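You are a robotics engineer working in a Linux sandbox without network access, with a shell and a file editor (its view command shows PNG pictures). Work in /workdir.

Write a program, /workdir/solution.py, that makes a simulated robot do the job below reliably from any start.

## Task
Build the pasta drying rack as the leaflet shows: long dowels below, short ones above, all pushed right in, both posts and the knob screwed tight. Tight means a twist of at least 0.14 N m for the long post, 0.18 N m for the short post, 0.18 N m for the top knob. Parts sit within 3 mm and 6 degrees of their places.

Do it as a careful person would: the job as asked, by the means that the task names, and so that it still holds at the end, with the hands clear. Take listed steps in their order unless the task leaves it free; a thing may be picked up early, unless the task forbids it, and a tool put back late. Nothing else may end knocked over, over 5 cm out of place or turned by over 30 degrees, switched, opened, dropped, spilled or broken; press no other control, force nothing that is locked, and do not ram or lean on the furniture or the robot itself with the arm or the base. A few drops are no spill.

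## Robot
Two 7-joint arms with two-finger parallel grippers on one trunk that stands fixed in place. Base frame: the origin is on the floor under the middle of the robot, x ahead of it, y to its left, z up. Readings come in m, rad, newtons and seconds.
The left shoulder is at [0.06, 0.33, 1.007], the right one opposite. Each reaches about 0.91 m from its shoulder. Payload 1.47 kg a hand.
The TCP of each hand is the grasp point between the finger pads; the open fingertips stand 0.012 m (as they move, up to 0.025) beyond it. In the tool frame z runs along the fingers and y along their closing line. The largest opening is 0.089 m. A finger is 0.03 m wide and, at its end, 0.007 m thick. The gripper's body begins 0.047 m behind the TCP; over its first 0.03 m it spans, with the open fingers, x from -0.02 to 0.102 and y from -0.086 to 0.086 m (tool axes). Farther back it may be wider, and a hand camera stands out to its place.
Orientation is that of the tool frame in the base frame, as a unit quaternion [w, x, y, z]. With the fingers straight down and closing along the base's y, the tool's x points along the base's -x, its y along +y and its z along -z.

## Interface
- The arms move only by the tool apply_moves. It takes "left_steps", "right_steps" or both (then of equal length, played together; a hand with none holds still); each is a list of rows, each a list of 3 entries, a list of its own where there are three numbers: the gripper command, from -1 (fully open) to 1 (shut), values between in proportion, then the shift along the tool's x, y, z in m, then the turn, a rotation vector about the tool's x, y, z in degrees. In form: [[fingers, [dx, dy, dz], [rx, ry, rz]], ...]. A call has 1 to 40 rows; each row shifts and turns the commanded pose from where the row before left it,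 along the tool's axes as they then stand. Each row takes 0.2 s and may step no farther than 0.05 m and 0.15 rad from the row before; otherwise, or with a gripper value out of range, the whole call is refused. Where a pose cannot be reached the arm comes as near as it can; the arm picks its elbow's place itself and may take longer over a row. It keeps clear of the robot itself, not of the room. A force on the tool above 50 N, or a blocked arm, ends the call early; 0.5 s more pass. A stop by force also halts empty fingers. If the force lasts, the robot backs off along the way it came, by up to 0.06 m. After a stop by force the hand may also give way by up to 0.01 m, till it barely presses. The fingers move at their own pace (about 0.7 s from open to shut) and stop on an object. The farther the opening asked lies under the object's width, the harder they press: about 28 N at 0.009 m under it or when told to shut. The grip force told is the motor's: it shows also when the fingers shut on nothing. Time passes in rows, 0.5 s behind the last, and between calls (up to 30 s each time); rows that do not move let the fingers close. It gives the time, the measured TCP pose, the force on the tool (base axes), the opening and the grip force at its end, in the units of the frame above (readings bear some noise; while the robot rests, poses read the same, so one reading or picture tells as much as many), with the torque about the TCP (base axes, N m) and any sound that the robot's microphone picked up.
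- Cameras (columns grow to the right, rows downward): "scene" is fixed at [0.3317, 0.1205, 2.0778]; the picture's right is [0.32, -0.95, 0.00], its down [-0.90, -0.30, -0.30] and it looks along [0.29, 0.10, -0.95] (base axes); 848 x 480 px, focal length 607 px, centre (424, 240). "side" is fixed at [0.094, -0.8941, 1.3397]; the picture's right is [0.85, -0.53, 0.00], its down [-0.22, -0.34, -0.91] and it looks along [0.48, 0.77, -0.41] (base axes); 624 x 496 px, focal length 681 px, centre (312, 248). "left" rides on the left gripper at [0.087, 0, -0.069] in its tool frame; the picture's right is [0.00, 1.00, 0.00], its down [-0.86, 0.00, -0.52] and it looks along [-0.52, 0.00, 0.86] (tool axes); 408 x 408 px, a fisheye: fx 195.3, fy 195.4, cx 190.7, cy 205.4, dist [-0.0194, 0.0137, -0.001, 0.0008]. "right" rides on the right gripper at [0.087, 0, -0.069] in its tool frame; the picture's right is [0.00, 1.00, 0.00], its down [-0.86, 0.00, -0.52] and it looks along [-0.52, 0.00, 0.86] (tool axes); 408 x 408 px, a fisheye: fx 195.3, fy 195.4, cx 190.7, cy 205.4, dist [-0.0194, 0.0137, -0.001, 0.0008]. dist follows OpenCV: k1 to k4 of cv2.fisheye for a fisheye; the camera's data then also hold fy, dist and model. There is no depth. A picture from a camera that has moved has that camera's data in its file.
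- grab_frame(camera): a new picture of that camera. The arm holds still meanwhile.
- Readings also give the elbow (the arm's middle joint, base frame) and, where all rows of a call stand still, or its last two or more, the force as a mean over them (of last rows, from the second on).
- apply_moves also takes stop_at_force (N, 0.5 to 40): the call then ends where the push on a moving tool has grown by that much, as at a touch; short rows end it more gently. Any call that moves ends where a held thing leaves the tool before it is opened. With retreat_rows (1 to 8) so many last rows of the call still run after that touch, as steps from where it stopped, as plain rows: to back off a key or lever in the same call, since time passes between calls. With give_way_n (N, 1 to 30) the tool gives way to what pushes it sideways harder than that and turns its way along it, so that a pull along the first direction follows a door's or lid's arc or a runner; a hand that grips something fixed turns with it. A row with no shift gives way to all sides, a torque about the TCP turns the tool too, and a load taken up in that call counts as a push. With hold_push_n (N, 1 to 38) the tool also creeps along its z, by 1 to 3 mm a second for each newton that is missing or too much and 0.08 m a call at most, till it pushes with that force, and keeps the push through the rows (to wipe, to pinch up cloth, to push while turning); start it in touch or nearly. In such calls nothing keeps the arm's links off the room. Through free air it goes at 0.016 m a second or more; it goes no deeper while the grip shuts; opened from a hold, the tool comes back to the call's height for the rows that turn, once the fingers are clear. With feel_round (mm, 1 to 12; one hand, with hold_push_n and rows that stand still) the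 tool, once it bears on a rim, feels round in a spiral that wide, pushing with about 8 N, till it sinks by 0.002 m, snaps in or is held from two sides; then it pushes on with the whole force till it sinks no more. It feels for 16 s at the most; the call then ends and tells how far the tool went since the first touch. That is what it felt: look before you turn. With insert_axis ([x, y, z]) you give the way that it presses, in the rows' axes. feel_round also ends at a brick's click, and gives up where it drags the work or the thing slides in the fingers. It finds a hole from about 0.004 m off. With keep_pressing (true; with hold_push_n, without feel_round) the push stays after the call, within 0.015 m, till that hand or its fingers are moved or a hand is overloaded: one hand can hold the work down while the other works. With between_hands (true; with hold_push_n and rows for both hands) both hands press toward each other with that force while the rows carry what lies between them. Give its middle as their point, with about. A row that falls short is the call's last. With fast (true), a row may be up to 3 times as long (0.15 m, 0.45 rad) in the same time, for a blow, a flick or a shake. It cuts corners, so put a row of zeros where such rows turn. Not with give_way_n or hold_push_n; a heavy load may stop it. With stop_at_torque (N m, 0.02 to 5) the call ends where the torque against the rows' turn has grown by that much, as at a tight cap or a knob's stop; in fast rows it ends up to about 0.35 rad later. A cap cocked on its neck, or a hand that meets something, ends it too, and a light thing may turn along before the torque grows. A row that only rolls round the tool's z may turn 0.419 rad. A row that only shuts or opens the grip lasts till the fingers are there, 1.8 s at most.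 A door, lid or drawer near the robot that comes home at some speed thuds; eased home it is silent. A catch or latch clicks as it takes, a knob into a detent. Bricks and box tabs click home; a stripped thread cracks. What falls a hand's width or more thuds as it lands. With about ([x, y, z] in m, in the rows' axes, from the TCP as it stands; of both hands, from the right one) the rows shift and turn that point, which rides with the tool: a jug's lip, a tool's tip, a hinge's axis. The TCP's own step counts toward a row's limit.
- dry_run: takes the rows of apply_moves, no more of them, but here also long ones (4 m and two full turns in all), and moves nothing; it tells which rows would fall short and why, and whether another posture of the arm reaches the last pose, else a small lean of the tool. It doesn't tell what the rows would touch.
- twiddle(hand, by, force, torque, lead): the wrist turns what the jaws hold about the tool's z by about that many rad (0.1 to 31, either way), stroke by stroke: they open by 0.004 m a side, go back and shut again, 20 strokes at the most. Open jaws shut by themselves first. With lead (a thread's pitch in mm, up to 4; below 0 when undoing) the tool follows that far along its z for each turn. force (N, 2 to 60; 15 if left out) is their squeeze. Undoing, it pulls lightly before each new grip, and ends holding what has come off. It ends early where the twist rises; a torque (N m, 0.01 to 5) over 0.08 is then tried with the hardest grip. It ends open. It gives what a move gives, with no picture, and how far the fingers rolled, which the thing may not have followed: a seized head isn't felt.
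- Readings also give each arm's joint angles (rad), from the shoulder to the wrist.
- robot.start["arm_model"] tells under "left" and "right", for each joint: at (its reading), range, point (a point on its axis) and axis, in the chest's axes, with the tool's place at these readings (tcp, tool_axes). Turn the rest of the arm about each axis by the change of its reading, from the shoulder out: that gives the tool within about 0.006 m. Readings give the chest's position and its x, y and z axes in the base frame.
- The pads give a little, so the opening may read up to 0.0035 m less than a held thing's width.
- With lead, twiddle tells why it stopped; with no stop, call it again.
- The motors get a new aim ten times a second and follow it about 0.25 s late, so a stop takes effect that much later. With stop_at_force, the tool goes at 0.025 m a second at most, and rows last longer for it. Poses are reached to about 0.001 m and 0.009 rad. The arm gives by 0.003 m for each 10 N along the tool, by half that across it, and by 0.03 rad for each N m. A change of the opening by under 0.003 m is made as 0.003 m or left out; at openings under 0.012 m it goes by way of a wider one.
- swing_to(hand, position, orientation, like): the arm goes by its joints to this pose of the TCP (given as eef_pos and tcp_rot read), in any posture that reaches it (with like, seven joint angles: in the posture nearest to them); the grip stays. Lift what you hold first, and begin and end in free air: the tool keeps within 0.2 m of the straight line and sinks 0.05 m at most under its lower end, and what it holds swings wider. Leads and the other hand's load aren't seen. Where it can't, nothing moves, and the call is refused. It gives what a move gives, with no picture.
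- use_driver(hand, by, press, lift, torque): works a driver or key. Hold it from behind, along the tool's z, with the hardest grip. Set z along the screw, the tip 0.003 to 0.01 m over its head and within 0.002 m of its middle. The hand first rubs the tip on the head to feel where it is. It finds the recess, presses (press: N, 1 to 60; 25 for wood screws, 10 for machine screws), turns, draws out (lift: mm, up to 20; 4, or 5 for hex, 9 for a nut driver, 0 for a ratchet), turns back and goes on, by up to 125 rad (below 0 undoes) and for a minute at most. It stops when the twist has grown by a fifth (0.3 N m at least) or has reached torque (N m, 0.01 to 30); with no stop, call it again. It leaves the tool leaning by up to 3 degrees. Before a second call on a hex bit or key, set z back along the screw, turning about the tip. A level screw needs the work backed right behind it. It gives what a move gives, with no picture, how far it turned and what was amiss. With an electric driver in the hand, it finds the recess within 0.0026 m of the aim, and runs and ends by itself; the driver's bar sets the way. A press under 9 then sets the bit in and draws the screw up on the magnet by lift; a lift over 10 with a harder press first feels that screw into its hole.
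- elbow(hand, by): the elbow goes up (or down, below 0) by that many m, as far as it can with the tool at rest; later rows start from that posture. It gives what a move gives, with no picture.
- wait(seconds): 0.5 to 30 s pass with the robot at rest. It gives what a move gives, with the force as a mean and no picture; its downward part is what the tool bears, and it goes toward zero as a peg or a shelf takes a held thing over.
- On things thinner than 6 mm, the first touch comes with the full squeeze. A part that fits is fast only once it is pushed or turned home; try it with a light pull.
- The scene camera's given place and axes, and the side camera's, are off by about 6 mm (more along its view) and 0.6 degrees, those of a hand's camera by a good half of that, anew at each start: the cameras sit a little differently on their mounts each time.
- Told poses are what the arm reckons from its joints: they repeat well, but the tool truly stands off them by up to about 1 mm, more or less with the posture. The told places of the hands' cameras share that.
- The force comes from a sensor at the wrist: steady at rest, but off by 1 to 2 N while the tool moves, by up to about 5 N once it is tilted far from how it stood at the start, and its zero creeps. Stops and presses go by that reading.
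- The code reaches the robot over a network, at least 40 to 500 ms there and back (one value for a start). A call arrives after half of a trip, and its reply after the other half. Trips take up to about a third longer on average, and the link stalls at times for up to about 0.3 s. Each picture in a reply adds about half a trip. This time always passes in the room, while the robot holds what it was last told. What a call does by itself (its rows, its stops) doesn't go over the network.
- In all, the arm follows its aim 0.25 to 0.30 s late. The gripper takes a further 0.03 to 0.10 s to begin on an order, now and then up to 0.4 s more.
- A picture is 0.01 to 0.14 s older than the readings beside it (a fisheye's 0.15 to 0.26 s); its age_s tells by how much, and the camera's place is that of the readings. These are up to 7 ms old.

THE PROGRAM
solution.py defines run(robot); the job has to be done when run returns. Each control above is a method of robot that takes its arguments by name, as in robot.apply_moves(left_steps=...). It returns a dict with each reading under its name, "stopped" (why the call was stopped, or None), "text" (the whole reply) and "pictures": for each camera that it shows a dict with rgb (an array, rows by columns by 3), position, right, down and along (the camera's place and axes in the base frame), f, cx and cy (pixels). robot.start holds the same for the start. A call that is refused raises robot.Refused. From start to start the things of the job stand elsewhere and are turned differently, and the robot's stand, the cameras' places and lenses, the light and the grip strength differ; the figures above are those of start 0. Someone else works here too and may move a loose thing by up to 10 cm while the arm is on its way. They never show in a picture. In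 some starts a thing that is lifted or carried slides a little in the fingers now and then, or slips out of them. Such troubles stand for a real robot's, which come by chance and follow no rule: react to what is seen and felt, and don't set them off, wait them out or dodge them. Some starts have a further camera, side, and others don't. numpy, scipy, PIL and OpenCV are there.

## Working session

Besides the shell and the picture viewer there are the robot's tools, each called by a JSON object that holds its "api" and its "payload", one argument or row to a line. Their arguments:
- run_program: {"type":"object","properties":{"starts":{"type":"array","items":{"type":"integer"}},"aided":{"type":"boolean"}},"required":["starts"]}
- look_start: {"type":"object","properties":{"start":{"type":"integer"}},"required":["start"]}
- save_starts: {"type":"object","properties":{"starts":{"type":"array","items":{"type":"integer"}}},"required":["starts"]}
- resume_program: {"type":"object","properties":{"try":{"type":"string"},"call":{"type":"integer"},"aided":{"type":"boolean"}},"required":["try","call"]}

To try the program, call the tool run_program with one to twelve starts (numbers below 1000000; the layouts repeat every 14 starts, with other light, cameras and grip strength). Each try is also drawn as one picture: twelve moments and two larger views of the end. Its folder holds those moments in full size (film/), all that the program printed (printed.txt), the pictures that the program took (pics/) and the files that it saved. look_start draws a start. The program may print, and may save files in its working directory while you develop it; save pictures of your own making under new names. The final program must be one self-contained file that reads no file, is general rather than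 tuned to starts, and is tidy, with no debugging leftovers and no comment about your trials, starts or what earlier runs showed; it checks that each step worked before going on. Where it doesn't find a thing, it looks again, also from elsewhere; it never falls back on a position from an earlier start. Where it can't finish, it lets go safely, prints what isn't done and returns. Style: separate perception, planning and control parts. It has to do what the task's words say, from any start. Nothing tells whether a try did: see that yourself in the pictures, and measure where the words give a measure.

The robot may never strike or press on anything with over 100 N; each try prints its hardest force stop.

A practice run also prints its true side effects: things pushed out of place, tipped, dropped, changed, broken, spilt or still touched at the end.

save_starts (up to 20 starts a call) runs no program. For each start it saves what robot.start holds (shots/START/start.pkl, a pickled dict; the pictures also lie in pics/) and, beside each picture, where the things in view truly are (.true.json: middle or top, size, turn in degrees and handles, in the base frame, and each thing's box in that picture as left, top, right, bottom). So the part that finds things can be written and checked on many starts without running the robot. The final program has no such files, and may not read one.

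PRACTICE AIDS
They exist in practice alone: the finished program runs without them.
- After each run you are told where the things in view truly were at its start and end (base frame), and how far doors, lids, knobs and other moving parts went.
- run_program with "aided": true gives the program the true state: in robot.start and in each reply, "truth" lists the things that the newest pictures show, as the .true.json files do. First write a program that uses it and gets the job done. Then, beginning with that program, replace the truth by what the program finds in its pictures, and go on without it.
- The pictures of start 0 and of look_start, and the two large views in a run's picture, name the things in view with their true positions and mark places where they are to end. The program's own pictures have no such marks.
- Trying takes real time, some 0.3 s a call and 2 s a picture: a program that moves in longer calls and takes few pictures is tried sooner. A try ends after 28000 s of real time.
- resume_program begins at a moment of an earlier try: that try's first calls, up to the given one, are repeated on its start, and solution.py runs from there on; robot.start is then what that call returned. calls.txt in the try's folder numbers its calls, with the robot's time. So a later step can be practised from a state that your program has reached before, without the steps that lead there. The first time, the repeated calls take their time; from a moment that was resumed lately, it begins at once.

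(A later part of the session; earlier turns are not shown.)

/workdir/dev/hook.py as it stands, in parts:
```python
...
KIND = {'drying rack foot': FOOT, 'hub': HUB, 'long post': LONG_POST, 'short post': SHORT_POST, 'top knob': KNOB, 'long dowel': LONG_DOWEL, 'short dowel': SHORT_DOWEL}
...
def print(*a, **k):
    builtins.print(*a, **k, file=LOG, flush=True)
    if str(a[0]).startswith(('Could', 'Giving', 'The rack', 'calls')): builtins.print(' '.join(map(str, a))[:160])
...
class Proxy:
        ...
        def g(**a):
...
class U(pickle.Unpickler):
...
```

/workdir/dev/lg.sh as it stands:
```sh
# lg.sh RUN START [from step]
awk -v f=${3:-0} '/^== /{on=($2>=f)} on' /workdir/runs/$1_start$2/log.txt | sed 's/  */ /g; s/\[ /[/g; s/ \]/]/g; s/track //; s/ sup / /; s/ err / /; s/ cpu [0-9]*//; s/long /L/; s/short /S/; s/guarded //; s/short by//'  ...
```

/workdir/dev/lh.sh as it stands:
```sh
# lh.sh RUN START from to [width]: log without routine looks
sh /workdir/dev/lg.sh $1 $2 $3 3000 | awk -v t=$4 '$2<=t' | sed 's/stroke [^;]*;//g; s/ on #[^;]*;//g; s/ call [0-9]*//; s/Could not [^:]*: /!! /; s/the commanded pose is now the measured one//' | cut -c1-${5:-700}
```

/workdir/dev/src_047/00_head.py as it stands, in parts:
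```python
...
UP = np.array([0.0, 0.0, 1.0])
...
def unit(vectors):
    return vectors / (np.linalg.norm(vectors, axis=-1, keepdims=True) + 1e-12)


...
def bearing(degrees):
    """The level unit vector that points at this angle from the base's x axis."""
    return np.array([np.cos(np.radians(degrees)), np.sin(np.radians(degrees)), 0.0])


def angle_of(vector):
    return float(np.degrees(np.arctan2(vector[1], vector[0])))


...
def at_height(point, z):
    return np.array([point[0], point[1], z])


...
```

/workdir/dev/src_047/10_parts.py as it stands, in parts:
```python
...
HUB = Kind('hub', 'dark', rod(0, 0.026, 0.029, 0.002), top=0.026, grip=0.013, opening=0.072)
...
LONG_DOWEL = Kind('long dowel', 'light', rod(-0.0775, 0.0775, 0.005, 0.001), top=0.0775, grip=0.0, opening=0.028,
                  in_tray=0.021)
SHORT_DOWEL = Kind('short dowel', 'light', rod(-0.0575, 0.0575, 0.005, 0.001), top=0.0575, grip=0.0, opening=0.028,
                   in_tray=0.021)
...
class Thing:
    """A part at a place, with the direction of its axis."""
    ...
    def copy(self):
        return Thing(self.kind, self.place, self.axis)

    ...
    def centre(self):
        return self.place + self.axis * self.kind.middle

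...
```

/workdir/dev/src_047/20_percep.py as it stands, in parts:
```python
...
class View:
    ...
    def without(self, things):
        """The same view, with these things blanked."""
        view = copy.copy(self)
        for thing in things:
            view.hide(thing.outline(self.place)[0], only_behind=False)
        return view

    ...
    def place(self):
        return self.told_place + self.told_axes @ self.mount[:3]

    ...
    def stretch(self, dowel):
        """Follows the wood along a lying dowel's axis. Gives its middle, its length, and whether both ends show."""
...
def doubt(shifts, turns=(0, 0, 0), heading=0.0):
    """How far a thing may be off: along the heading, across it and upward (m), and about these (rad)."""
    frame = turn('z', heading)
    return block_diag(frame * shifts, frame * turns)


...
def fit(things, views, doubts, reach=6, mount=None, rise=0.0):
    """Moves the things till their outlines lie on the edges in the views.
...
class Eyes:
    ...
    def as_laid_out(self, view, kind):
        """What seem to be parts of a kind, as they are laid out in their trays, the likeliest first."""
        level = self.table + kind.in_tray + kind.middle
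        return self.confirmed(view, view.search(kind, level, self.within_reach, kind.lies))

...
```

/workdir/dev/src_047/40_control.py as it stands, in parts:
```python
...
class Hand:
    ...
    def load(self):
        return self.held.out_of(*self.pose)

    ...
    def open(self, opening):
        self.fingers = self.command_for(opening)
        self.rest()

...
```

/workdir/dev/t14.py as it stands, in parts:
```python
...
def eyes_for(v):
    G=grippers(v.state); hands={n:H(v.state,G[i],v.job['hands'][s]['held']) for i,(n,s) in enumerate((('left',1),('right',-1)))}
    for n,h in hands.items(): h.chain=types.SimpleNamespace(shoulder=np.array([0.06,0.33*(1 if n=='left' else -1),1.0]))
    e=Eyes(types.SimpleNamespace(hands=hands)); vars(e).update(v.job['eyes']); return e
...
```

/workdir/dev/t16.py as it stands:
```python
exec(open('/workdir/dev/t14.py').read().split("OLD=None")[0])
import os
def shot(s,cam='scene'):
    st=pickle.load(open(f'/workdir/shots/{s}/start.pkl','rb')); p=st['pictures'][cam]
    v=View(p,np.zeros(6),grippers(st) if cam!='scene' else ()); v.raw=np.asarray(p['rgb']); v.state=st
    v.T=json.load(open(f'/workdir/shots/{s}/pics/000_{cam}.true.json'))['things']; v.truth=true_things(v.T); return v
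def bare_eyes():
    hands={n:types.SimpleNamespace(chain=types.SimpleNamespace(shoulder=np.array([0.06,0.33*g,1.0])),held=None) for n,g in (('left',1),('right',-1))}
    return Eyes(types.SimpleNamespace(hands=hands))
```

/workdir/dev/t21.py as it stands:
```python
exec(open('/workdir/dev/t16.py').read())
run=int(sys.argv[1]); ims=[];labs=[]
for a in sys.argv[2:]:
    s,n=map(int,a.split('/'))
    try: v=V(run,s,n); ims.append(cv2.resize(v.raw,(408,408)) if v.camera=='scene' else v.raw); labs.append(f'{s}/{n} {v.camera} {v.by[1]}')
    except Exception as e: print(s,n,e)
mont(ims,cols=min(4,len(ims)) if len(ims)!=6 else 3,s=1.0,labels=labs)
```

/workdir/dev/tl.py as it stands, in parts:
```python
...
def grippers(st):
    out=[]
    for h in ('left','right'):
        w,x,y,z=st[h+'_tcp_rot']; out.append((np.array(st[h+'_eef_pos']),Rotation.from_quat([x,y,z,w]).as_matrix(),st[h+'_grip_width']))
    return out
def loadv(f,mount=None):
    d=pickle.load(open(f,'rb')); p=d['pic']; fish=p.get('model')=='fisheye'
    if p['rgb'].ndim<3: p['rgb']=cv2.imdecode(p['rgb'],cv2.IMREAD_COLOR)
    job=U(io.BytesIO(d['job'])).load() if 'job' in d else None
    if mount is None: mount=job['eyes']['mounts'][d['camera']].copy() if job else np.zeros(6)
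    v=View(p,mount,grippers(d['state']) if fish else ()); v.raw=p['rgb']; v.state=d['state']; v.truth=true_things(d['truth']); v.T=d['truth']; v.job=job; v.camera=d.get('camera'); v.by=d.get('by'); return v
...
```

View /workdir/view/m.png

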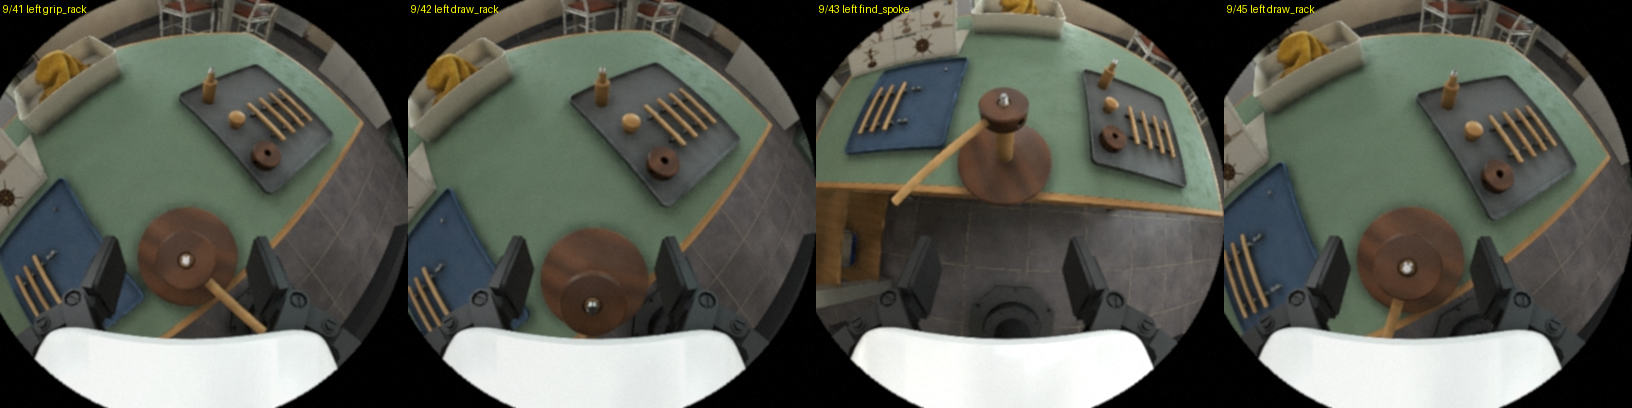

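```bash
cd /workdir && (sh dev/lh.sh 049 12 14 14 520 | head -5; sh dev/lh.sh 049 11 16 16 900 | head -3;  sh dev/lh.sh 049 8 14 22 900 | grep -v "^== 1[579]\|^== 21" | head -12) | sed 's/rack #[0-9]* \[[-0-9 ]*\] \[[-0-9. ]*\];//g; s/  */ /g'
```

```text
== 14 set the Spost on t 818 | #76 Spost [-0.3 0.4 -0.]; #77 Spost [-0.6 0.2 0.]; INJECT drop at [709.2 15.4 950.7] share 0.4; ! apply_moves 846.9 ['heard: thud']; now [([676, -50, 761], 103, -15)]; width 0.0 not 28.0;!! the short post has slipped out of the fingers.;
== 14 set the Spost on t 858 | guess [690.5 -36.1 759.] lying 0.83 pin #82 Spost 0.82 [-0.8 1.1 2.] lean 101.0 TILT 103; axis [-0.56, -0.81, -0.19] [685.8 -33.6 766.6]; grasp right h 55 p 56 skew 0 aL0.035 flaw 0.003; #83 Spost [0.1 0.7 2.] lean 101.0 TILT 103; #84 Spost [-0.6 -0.1 1.9] lean 101.0 TILT 103; r stop Sby [1.2 -0.1 26.] F [-0.1 -0.2 1.];!! the fingers have met something beside the short post.;
== 14 set the Spost on t 904 | guess [689. -35.3 759.] lying 0.83 pin #89 Spost 0.82 [-0.6 0.7 -0.3] lean 100.4 TILT 103; axis [-0.56, -0.81, -0.18] [685.1 -33. 764.1]; grasp right h 55 p 55 skew 0 aL0.035 flaw 0.003; #90 Spost [0.3 0.4 -0.3] lean 100.4 TILT 103; #91 Spost [-0.9 -0.1 -0.4] lean 100.4 TILT 103; r stop Sby [0.6 0.6 28.3] F [-0.5 -0.1 2.1];!! the fingers have met something beside the short post.;
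== 14 set the Spost on t 949 | guess [689.1 -36.1 759.] lying 0.83 pin #96 Spost 0.81 [-0.7 1.4 -0.3] lean 99.7 TILT 103; axis [-0.57, -0.8, -0.17] [685.2 -33.4 763.9]; grasp right h 54 p 55 skew 0 aL0.035 flaw 0.003; #97 Spost [0. 1.8 -0.2] lean 99.7 TILT 103; #98 Spost [-0.7 0.6 -0.3] lean 99.7 TILT 103; r stop Sby [0.7 1.1 25.4] F [-0.3 0.5 0.8];!! the fingers have met something beside the short post.;

== 16 slide a hub onto the Spost t 986 | #88 hub [-2.4 -0.9 -0.1]; #89 hub [-0.8 0.3 -0.]; ! apply_moves 1007.2 ['stopped in row 3 (right hand): the held thing left the tool; ']; width 0.0 not 58.0;!! the hub has slipped out of the fingers.;
== 16 slide a hub onto the Spost t 1017 | guess [643.4 -141.7 757.9] up 0.91 pin #94 hub 0.89 [-0.8 -0.2 -1.5] lean 1.6; axis [0.02, -0.02, 1.0] [642.2 -142.2 756.5]; #95 hub [-1.5 0.3 -1.5] lean 1.6; #96 hub [-0.5 -0.6 -1.3] lean 1.6; INJECT drop at [607.8 -76.7 1030.4] share 0.4; ! apply_moves 1061.2 ['heard: thud']; ! apply_moves 1062.4 ['heard: thud']; now [([628, 55, 880], 0, 130), ([230, -11, 59], 0, 5)]; width 0.0 not 58.0;!! the hub has slipped out of the fingers.;

== 14 set the Spost on t 814 | #71 Spost [0.1 -0.5 0.4]; #72 Spost [0.3 -0.1 0.4]; INJECT drop at [802.3 -62. 936.8] share 0.0; ! apply_moves 848.5 ['heard: thud']; now [([729, -42, 759], 90, -101)]; width 0.0 not 28.0;!! the short post has slipped out of the fingers.;
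== 14 set the Spost on t 863 | guess [748.5 -46.2 759.4] lying 0.85 pin #77 Spost 0.81 [1.2 0.8 -1.2] lean 95.3 TILT 90; axis [-0.97, 0.21, -0.09] [748.7 -45.1 759.6]; grasp right h 8 p 50 skew 20 aL0.035 flaw 0.013; #78 Spost [0.9 0.6 -1.2] lean 95.3 TILT 90; #79 Spost [0.6 0.3 -1.1] lean 95.3 TILT 90; width 55.6 not 28.0;!! the fingers have missed the short post.;
== 14 set the Spost on t 924 | guess [745. -40.1 759.4] lying 0.79 pin #84 Spost 0.80 [0.3 0.6 2.6] lean 89.3 TILT 90; axis [-1.0, 0.09, 0.01] [744.3 -39. 761.4]; grasp right h 35 p 44 skew 40 aL0.035 flaw 0.023; #85 Spost [0.7 0.4 2.6] lean 89.3 TILT 90; #86 Spost [0.5 -0.4 2.4] lean 89.3 TILT 90; load moved [7.9 13.8 -4.6] #88 Spost 0.36 [-1. 1.6 0.5] TILT 12; r stop Sby [0.1 0.2 18.6] F [0. -0.4 0.7]; r stop Sby [0.3 0.3 18.2] F [0.1 0.2 1.2]; r stop Sby [0.6 -1. 17.8] F [-0.5 -0.2 1.2]; r stop Sby [-1. 1.4 17.7] F [0.2 0.4 1.1]; r stop Sby [0.6 -0.1 17.9] F [0.3 0.1 1.2]; r stop Sby [-0.2 -0.1 17.5] F [0.3 0.1 1.2]; r stop Sby [0.3 -0.2 17.3] F [0.3 0.3 1.2];!! the short post does not go on.;
== 14 set the Spost on t 1039 | load moved [-4.6 -5. 0.9] #90 Spost 0.60 [-1.9 1. 0.4] lean 10.1 TILT 12; r stop Sby [-0.2 -0. 9.8] F [-1.5 -0.9 0.];
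== 16 slide a hub onto the Spost t 1140 | #93 hub [-0.2 1.1 0.4]; #94 hub [-0. -0.6 0.5]; INJECT drop at [601.4 21.3 1034.1] share 0.6; ! apply_moves 1168.4 ['heard: thud']; now [([628, 141, 880], 0, 127), ([594, 16, 753], 0, -101)]; width 0.0 not 58.0;!! the hub has slipped out of the fingers.;
== 16 slide a hub onto the Spost t 1182 | guess [595.9 14.4 758.4] up 0.81 pin #99 hub 0.80 [1.9 1.7 11.8] lean 16.1; axis [-0.28, -0.01, 0.96] [595.9 17.7 764.8]; grasp right h 123 p 45 skew 0 aL0.013 flaw 0.059; #100 hub [-0.3 1.2 11.7] lean 16.1; None;!! the hub is not where it was.;
== 16 slide a hub onto the Spost t 1231 | guess [595.7 14.5 758.4] up 0.83 pin #106 hub 0.83 [1.7 3.6 6.5] lean 16.6; axis [-0.16, -0.24, 0.96] [595.7 19.6 759.5]; grasp right h 93 p 45 skew 0 aL0.013 flaw 0.037; #107 hub [-0.8 2.1 6.5] lean 16.6; #108 hub [0.9 -0.4 6.4] lean 16.6; load moved [-0.3 -0.3 -4.1] #110 hub 0.56 [1.4 0.8 3.3] TILT 14; r stop Sby [0.3 0.4 39.4] F [-0.2 0. 1.2]; r stop Sby [0. -0.1 31.3] F [-0.2 -0.5 1.2]; r stop Sby [-0.2 0.1 36.7] F [-1.3 -1.3 -0.4]; r stop Sby [0.7 -0.4 38.1] F [0.4 -0.7 0.3]; r stop Sby [-0.6 0.9 37.5] F [-0.1 -0.4 1.5]; r stop Sby [0.2 -0.2 37.8] F [0. -0.5 1.1]; r stop Sby [-1. 0.8 13.1] F [-1.9 1.9 1.7];
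== 18 push Sdowel 1 in t 1369 | #115 Sdowel [-0.1 1.1 0.4] dyaw -0.1 slope 0.0; #116 Sdowel [-0.9 0.1 0.4] dyaw 0.3 slope 0.0; r stop Sby [0.9 -0.2 26.7] F [-1. -1. 1.6];!! the fingers have met something beside the short dowel.;
== 18 push Sdowel 1 in t 1398 | guess [735.6 29. 750.4] lying 1.00 pin None; guess [759. 210.3 750.4] lying 0.94 pin None; guess [711.6 -254.3 750.4] lying 0.93 pin #126 Sdowel 0.96 [1.6 0.9 -5.8] dyaw 1.8 slope 8.5; axis [0.99, 0.05, 0.15] [715.6 -206.1 755.2]; #127 Sdowel [1.1 1.1 0.4] dyaw -0.0 slope 0.0; #128 Sdowel [-0.6 0.2 0.4] dyaw 0.4 slope 0.0; load moved [0.3 1. 0.4] #130 Sdowel 0.93 [0.6 0.3 0.4] dyaw -0.1 slope 0.2; hole -93.1 -0.1; hole -92.4 0.6; r stop Sby [0.6 -4.7 0.3] F [-0.8 -1.5 -0.1]; press F [-3 -27 2] yield [1 0 0] -0.4/5 -0.3/10 -0.1/15 -0.0/20 0.0/24 0.1/27; eased [-0.1 0.5 0.2] [-0.9 -2.9 0.] w 57.5; spokes 0.2 -0.1; OUT 12.5 true 13.1 tilt 90 yaw 0; OUT 12.6 sag 1.6 true 13
== 20 push Sdowel 2 in t 1585 | #139 Sdowel [1. 0.9 0.4] dyaw -0.1 slope 0.0; #140 Sdowel [0.1 -0.4 0.4] dyaw 0.1 slope 0.0; INJECT drop at [698.4 -167. 1017.6] share 0.2; ! apply_moves 1616.2 ['heard: thud']; now [([711, -128, 761], 90, -89), ([559, 149, 969], 89, -94), ([703, -81, 750], 90, 137), ([709, -248, 761], 90, -89)]; width 0.0 not 10.0;!! the short dowel has slipped out of the fingers.;
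== 20 push Sdowel 2 in t 1631 | guess [711.6 -254.2 750.4] lying 1.00 pin #144 Sdowel 1.00 [0.2 0.4 -0.8] dyaw 1.6 slope 1.0; axis [1.0, 0.05, 0.02] [709.2 -247.6 760.2]; #145 Sdowel [0.1 1.1 0.4] dyaw 0.0 slope 0.0; #146 Sdowel [-0.6 0.1 0.4] dyaw 0.5 slope 0.0; load moved [0.2 0.5 0.3] #148 Sdowel 0.95 [0.6 -0.2 0.] dyaw -0.2 slope 0.1; hole -95.7 0.3; hole -95.7 0.3; r stop Sby [0.4 -5.4 1.4] F [-0.2 1.2 0.3]; press F [-4 -23 0] yield [0 -4 1] 0.1/2 0.1/8 0.3/13 0.3/17 0.4/21 5.1/22 10.8/23 13.4/26 22.6/23; eased [0.4 0.4 0.3] [-0.1 -4.4 0.] w 57.5; spokes 0.0 -0.2; OUT 0.7 true -0.7 tilt 90 yaw 1; OUT 0.5 sag 1.1 true -0.7 tilt 90 yaw 1; r stop Sby [-0.4 -12.5 0.1] F [0. -0.7 -0.5]; press F [-8 -35 -
```

```bash
cd /workdir && sh dev/lh.sh 049 8 22 22 420 | head -5 | sed 's/  */ /g'; python dev/t21.py 49 12/84 8/79 8/86 8/116 8/100 8/108; python - <<'EOF'
exec(open('/workdir/dev/t16.py').read())
for s,n in ((12,84),(8,116)):
    v=V(49,s,n); print(n,[(t['name'],t['centre'],t['yaw'],t['tilt']) for t in v.T if t['centre'][2]<0.85 and t['name'] in KIND and 'foot' not in t['name']]); print('  known',[(t.kind.name,np.round(t.centre*1000).astype(int).tolist()) for t in v.job['job']['loose']])
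EOF
```

```text
== 22 push Sdowel 3 in t 1819 | guess [714.3 -132.2 750.4] lying 0.90 pin #164 Sdowel 0.88 [1.2 1.4 0.] dyaw 0.5 slope -0.5; axis [1.0, 0.03, -0.01] [712.2 -126.6 761.]; #165 Sdowel [0.3 0.9 -0.] dyaw 0.4 slope -0.5; #166 Sdowel [-0.4 0.2 -0.] dyaw 0.3 slope -0.5; r stop Sby [0.2 -0. 23.] F [0.8 0.2 0.5];!! the fingers have met something beside the short dowel.;
== 22 push Sdowel 3 in t 1867 | guess [718.6 -127.6 750.4] lying 1.00 pin #170 Sdowel 0.99 [0.6 0.9 2.1] dyaw -0.4 slope -0.6; axis [1.0, -0.01, -0.01] [715.6 -122.1 763.1]; #171 Sdowel [0.3 0.9 2.1] dyaw -0.1 slope -0.6; #172 Sdowel [-0.6 -0.2 2.] dyaw -0.1 slope -0.6; r stop Sby [3. -1.9 14.5] F [0.1 -0.4 1.6];!! the fingers have met something beside the short dowel.;
== 22 push Sdowel 3 in t 1909 | guess [719. -127.3 750.4] lying 1.00 pin #176 Sdowel 0.99 [0.8 1.3 1.5] dyaw -0.2 slope -0.6; axis [1.0, -0.0, -0.01] [715.8 -121.7 762.5]; #177 Sdowel [0.8 1.1 1.5] dyaw -0.3 slope -0.6; #178 Sdowel [-0.6 -0. 1.5] dyaw -0.0 slope -0.6; r stop Sby [0.5 -0.3 15.4] F [-0.1 -0.5 0.7];!! the fingers have met something beside the short dowel.;
== 22 push Sdowel 3 in t 1952 | guess [719.3 -127.3 750.4] lying 1.00 pin #182 Sdowel 1.00 [0.3 1.2 1.4] dyaw -0.3 slope 0.2; axis [1.0, -0.01, 0.0] [715.3 -121.8 762.4]; #183 Sdowel [0.4 1.3 1.4] dyaw -0.2 slope 0.2; #184 Sdowel [-0.1 -0.1 1.4] dyaw -0.1 slope 0.2; r stop Sby [1.2 0.1 15.5] F [-0.3 0. 2.4];!! the fingers have met something beside the short dowel.;
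84 [('hub', [0.61, -0.055, 0.758], -90.0, 0), ('short dowel', [0.67, -0.12, 0.761], -90.0, 90), ('short dowel', [0.67, -0.16, 0.761], -90.0, 90), ('short dowel', [0.67, -0.2, 0.761], -90.0, 90), ('short dowel', [0.67, -0.24, 0.761], -90.0, 90), ('long post', [0.626, 0.174, 0.834], -163.0, 0), ('short post', [0.676, -0.05, 0.761], -15.0, 103), ('top knob', [0.706, -0.061, 0.763], -90.0, 0)]
  known [('hub', [609, -54, 758]), ('top knob', [704, -59, 771]), ('short dowel', [671, -120, 761]), ('short dowel', [671, -199, 761]), ('short dowel', [672, -239, 761]), ('short dowel', [671, -159, 761]), ('short post', [686, -34, 767])]
116 [('short dowel', [0.712, -0.127, 0.761], -89.0, 90), ('short dowel', [0.712, -0.167, 0.761], -89.0, 90), ('short dowel', [0.714, -0.207, 0.761], -89.0, 90), ('short dowel', [0.708, -0.247, 0.761], -89.0, 90), ('long post', [0.628, 0.141, 0.834], -146.0, 0), ('top knob', [0.725, -0.098, 0.761], -168.0, 73)]
  known [('top knob', [724, -64, 771]), ('short dowel', [680, -203, 761]), ('short dowel', [683, -163, 761]), ('short dowel', [678, -243, 761]), ('short dowel', [712, -126, 761])]
```

View /workdir/view/m.png

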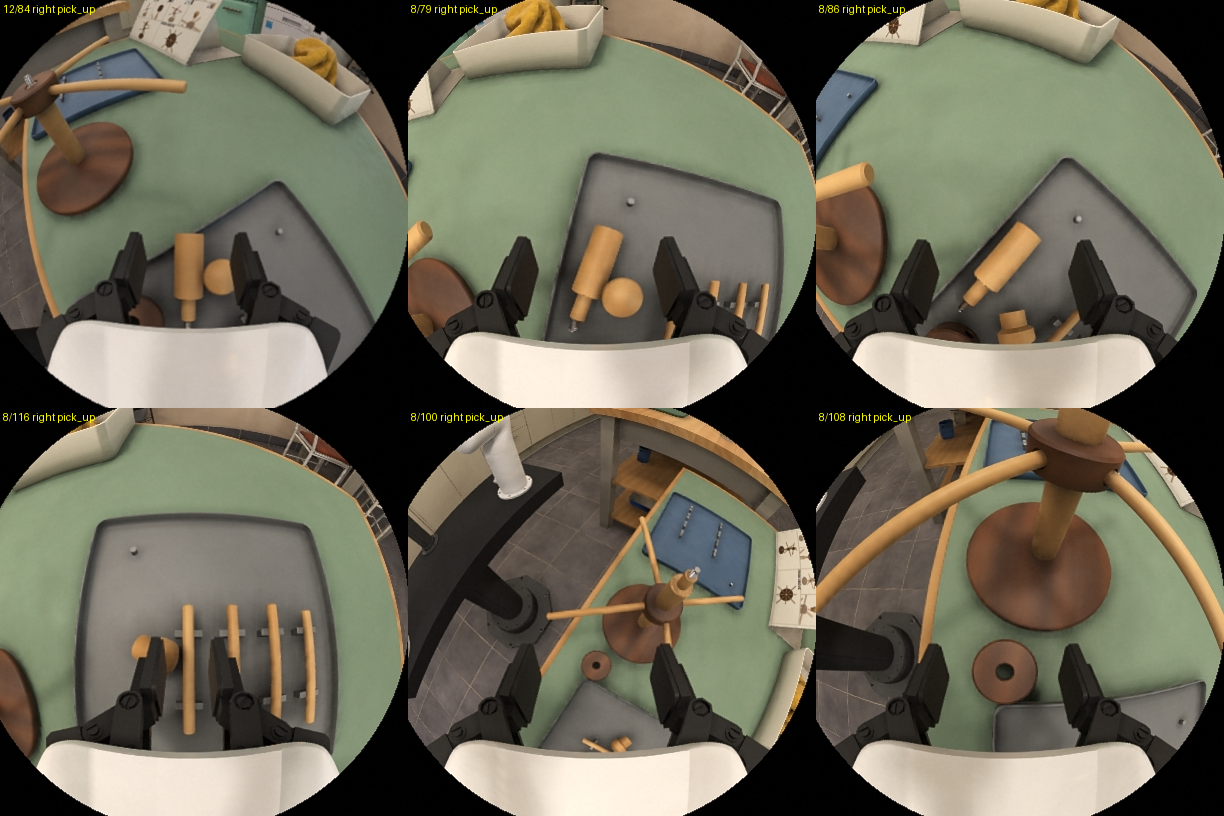

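```bash
cd /workdir && grep -n "def pick_up" -A42 dev/src_044/50_job.py | sed -n 14,44p; python - <<'EOF'
exec(open('/workdir/dev/t16.py').read())
for r,s,n in ((46,1,31),(47,1,31),(49,11,89),(45,7,26),(49,8,94)):
    v=V(r,s,n); g=grippers(v.state)[v.camera=='right']; print(r,s,v.by,'heading %.0f'%angle_of(g[1][:,0]),'open %.3f'%g[2])
for n in (93,95,96,97):
    v=V(49,9,n); e=eyes_for(v); J=v.job['job']
    if n==93: print([(t.kind.name,np.round(t.centre*1000).astype(int).tolist()) for t in J['loose']])
    d=Thing(LONG_DOWEL,[0.6647,-0.3323,0.7675],[-0.99,0.07,0.11]); print(n,v.camera,v.stretch(d)[1:],v.stretch(Thing(LONG_DOWEL,[0.684,-0.334,0.761],bearing(-4)))[1:])
EOF
grep -h "left the tool" runs/04[4-9]_start*/log.txt | wc -l; for f in runs/04[4-9]_start*/log.txt; do awk -v f=$f '/^== /{s=$2" "$3" "$4" "$5} /left the tool|slipped/{if(p!~/INJECT/ && q!~/INJECT/) print f, s, substr($0,1,70)} {if($0~/INJECT/){p=$0;q=$0;c=0} else if(++c>6){p="";q=""}}' $f; done | sed 's/runs.//; s/.log.txt//; s/  */ /g' | cut -c1-130; python dev/t21.py 49 9/93 9/95 9/96 9/97
```

```text
46 1 ['spy', 'pick_up'] heading 45 open 0.072
47 1 ['spy', 'pick_up'] heading 45 open 0.072
49 11 ['spy', 'pick_up'] heading 63 open 0.073
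45 7 ['check_load', 'set_on'] heading 40 open 0.004
49 8 ['spy', 'pick_up'] heading 71 open 0.072
[('hub', [637, -145, 758]), ('top knob', [732, -157, 772]), ('short post', [822, -163, 776]), ('short dowel', [682, -344, 762]), ('short dowel', [689, -262, 762]), ('short dowel', [692, -221, 762]), ('short dowel', [686, -303, 762])]
93 right (np.float64(0.12400000000000011), np.True_) (np.float64(0.12100000000000011), np.True_)
95 right (np.float64(0.07500000000000007), np.False_) (np.float64(0.07300000000000006), np.False_)
96 right (np.float64(0.1200000000000001), np.True_) (np.float64(0.1200000000000001), np.True_)
97 right (np.float64(0.08400000000000007), np.False_) (np.float64(0.07800000000000007), np.False_)
6
044_start61 2 set the long ! apply_moves 187.1 ['stopped in row 2 (left hand): the held thing 
044_start61 2 set the long Could not set the long post on: the long post has slipped out of the f
047_start1 4 slide a hub ! apply_moves 334.8 ['stopped in row 4 (left hand): the held thing 
047_start1 4 slide a hub Could not slide a hub onto the long post: the hub has slipped out of t
047_start2 1 draw the foot ! apply_moves 136.3 ['stopped in row 7 (left hand): the held thing 
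047_start4 4 slide a hub ! apply_moves 516.6 ['stopped in row 3 (left hand): the held thing 
047_start4 4 slide a hub Could not slide a hub onto the long post: the hub has slipped out of t
049_start11 16 slide a hub ! apply_moves 1007.2 ['stopped in row 3 (right hand): the held thin
049_start11 16 slide a hub Could not slide a hub onto the short post: the hub has slipped out of 
049_start9 7 turn the hub ! apply_moves 447.3 ['stopped in row 5 (left hand): the held thing 
049_start9 22 push short dowel Could not push short dowel 3 in: the short dowel has slipped out of th
```

View /workdir/view/m.png

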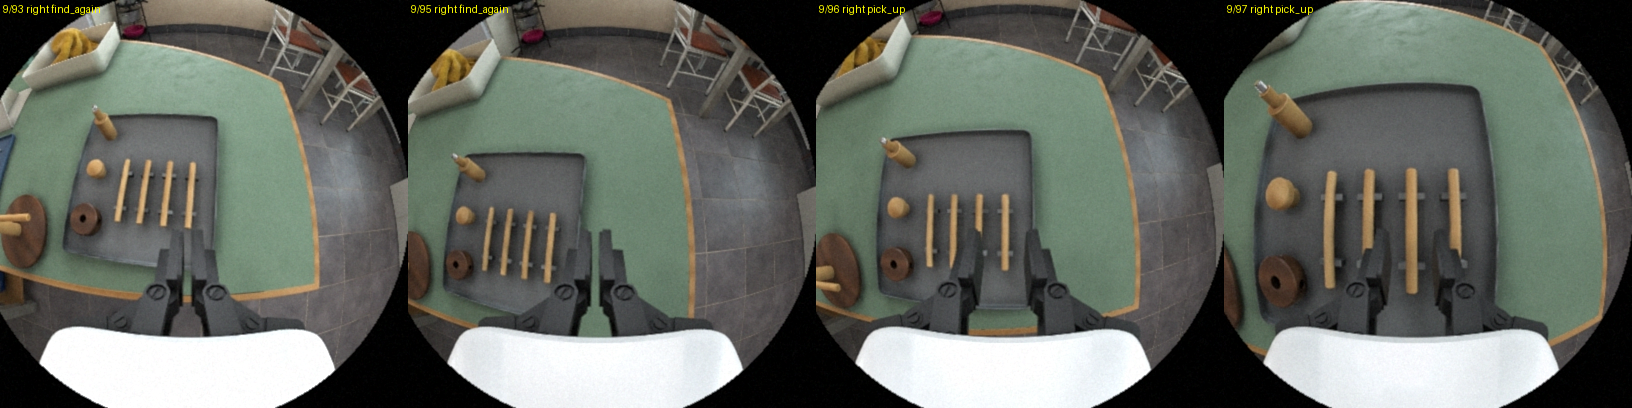

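```bash
cd /workdir
cat > dev/t25.py <<'EOF'
exec(open('/workdir/dev/t16.py').read())
import re
for d in sorted(glob.glob('/workdir/runs/04[5679]_start*')):
    v=loadv(d+'/v001.pkl'); J=U(io.BytesIO(open(d+'/s01.state','rb').read())).load()
    e=bare_eyes(); vars(e).update(J['eyes']); v.mount=e.mounts['scene']; rack=J['job']['rack']
    def errs():
        out=[]
        for k in (LONG_DOWEL,SHORT_DOWEL):
            f=e.as_laid_out(v,k)[:4]; out.append('%d:%4.1f'%(len(f),max([min(np.linalg.norm((t.place-x.place)[:2]) for t in v.truth if t.kind is k) for x in f],default=0)*1000))
        return ' '.join(out)
    a=errs()
    parts=[p.copy() for p in J['job']['loose'] if not p.kind.lies]
    fit(parts,[v],[doubt((0.001,0.001,0.0005))]*len(parts),4,v.mount)
    print(d[14:],a,'->',errs(),[round(p.support,1) for p in parts].__repr__().replace('np.float64',''))
EOF
python dev/t25.py
```

```text
045_start18 4: 3.9 4: 2.9 -> 4: 2.1 4: 1.7 [(1.0), (1.0), (0.9), (1.0), (0.8)]
045_start61 4: 6.7 4: 1.3 -> 4: 4.4 4: 1.8 [(0.7), (1.0), (0.9), (1.0), (1.0)]
045_start7 4: 9.6 4: 6.7 -> 4: 4.0 4: 3.4 [(0.9), (1.0), (0.9), (0.9), (0.9)]
046_start1 4: 2.8 4: 3.0 -> 4: 3.3 4: 2.7 [(0.8), (1.0), (1.0), (0.9), (1.0)]
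046_start2 4: 1.6 4: 2.2 -> 4: 1.4 4: 1.9 [(0.9), (1.0), (0.9), (0.9), (0.9)]
046_start4 4: 6.0 4: 7.5 -> 4: 2.5 4: 2.4 [(1.0), (1.0), (0.9), (0.9), (0.9)]
046_start6 4: 0.8 4: 5.9 -> 4: 4.9 4: 3.2 [(1.0), (1.0), (0.9), (0.9), (0.9)]
047_start1 4: 3.1 4: 2.8 -> 4: 3.2 4: 2.4 [(0.8), (1.0), (1.0), (0.9), (1.0)]
047_start2 4: 1.2 4: 2.1 -> 4: 1.7 4: 2.0 [(1.0), (1.0), (0.9), (0.9), (0.9)]
047_start4 4: 6.1 4: 7.4 -> 4: 2.6 4: 2.1 [(1.0), (1.0), (0.9), (0.9), (0.9)]
047_start6 4: 0.8 4: 5.9 -> 4: 4.7 4: 3.3 [(1.0), (1.0), (0.9), (0.9), (0.9)]
049_start11 4: 4.2 4: 3.7 -> 4: 2.1 4: 1.1 [(0.9), (1.0), (1.0), (0.7), (0.9)]
049_start12 4: 2.9 4: 2.7 -> 4: 2.7 4: 1.8 [(1.0), (1.0), (0.9), (0.8), (0.9)]
049_start8 4: 4.8 4: 1.6 -> 4: 3.6 4: 1.4 [(0.9), (1.0), (0.9), (0.9), (0.9)]
049_start9 4: 9.0 4:10.6 -> 4: 3.5 4: 4.6 [(0.9), (1.0), (0.8), (0.7), (0.9)]
```

```bash
cd /workdir && cat > dev/t26.py <<'EOF'
exec(open('/workdir/dev/t16.py').read())
import re
cases=[]
for d in sorted(glob.glob('/workdir/runs/04[679]_start*')):
    for m in re.finditer(r'guess \[(.*?)\] (\w+) \S+ +pin #(\d+) ([a-z ]+) sup',open(d+'/log.txt').read()):
        k=KIND[m.group(4)]; n=int(m.group(3)); vs=[]
        for i in (n-2,n-1,n):
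            v=loadv(d+'/v%03d.pkl'%i)
            if v.by[0]=='inspect': vs.append(v)
        c=np.array(m.group(1).split(),float)/1000
        cases.append((d[14:],n,k,c,m.group(2),vs))
if __name__=='__main__':
  for name,n,k,c,ly,vs in cases:
    if k is not HUB: continue
    e=eyes_for(vs[0]); J=vs[0].job['job']; alike=[t for t in J['rack'].things+J['loose'] if t.kind.wood==k.wood]
    T=min([t for t in vs[-1].T if KIND.get(t['name']) is k],key=lambda t:np.linalg.norm(t['centre']-c))
    if T['tilt']==90: continue
    views=[v.without(alike) for v in vs]; res=[]
    for axes in ([UP],[UP+0.3*bearing(a) for a in range(0,360,60)]):
        th=[]
        for rise,ax in product((-0.005,0,0.006,0.012),unit(np.array(axes))):
            t=Thing(k,at_height(T['centre'],0.758+rise)-ax*k.middle,ax); fit([t],views,[doubt((0.004,0.004,0.005),np.ones(3)*(0.05 if len(axes)>1 else 0.003))]); th.append(t)
        t=max(th,key=lambda t:t.support); res.append('%.2f dz %5.1f lean %2.0f'%(t.support,(t.centre[2]-T['centre'][2])*1000,np.degrees(np.arccos(t.axis[2]))))
    print(name,n,'true',T['tilt'],'cam z %.2f'%vs[0].place[2],res)
EOF
python dev/t26.py
```

```text
046_start1 36 true 13 cam z 1.07 ['0.76 dz  -4.9 lean  0', '0.88 dz  -2.4 lean 15']
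046_start1 43 true 14 cam z 1.07 ['0.81 dz  -4.3 lean  0', '0.87 dz  -3.2 lean 15']
046_start1 50 true 14 cam z 1.07 ['0.80 dz  -4.1 lean  0', '0.82 dz  -3.6 lean 15']
046_start4 36 true 21 cam z 1.07 ['0.74 dz  -4.4 lean  0', '0.89 dz  -3.4 lean 19']
046_start4 43 true 21 cam z 1.06 ['0.77 dz  -5.9 lean  0', '0.90 dz  -1.3 lean 18']
046_start4 50 true 20 cam z 1.07 ['0.66 dz  -5.8 lean  0', '0.84 dz  -1.7 lean 18']
047_start1 36 true 0 cam z 1.07 ['0.88 dz  -1.9 lean  0', '0.89 dz  -1.1 lean 14']
047_start1 43 true 0 cam z 1.07 ['0.88 dz  -2.0 lean  0', '0.85 dz   3.9 lean 17']
047_start4 36 true 180 cam z 1.07 ['0.82 dz  -3.0 lean  0', '0.84 dz  -1.1 lean 14']
047_start4 43 true 180 cam z 1.07 ['0.83 dz  -1.8 lean  0', '0.88 dz  -1.0 lean 15']
047_start6 36 true 16 cam z 1.07 ['0.80 dz  -3.6 lean  0', '0.87 dz   0.9 lean 16']
049_start11 94 true 0 cam z 1.16 ['0.87 dz  -0.8 lean  0', '0.87 dz   4.8 lean 16']
049_start8 99 true 0 cam z 1.16 ['0.69 dz  12.8 lean  0', '0.79 dz   7.5 lean 16']
049_start8 106 true 0 cam z 1.16 ['0.72 dz  14.3 lean  0', '0.81 dz   4.1 lean 15']
049_start9 149 true 0 cam z 1.16 ['0.90 dz   3.1 lean  0', '0.91 dz   5.4 lean 16']
```

```bash
cd /workdir; ls dev dev/src; wc -l dev/src/*
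```

```text
dev:
base.py
c1.py
c2.py
e1.py
e10.py
e11.py
e12.py
e13.py
e14.py
e15.py
e16.py
e17.py
e2.py
e3.py
e4.py
e5.py
e6.py
e7.py
e8.py
e9.py
ed.py
extra.py
hook.py
kin.py
lg.sh
lh.sh
lp.sh
mk.py
mkx.sh
mont.py
mount0.pkl
mount24.pkl
pr.sh
src
src_044
src_045
src_047
t1.py
t10.py
t11.py
t12.py
t13.py
t14.py
t15.py
t16.py
t17.py
t18.py
t19.py
t2.py
t20.py
t21.py
t22.py
t23.py
t24.py
t25.py
t26.py
t3.py
t4.py
t5.py
t6.py
t7.py
t8.py
t9.py
t_col.py
t_ik.py
t_kin.py
t_reach.py
t_sw.py
tl.py
x_common.py
xb.py

dev/src:
00_head.py
10_parts.py
20_percep.py
30_plan.py
40_control.py
50_job.py
   58 dev/src/00_head.py
  214 dev/src/10_parts.py
  547 dev/src/20_percep.py
  197 dev/src/30_plan.py
  250 dev/src/40_control.py
  689 dev/src/50_job.py
 1955 total
```

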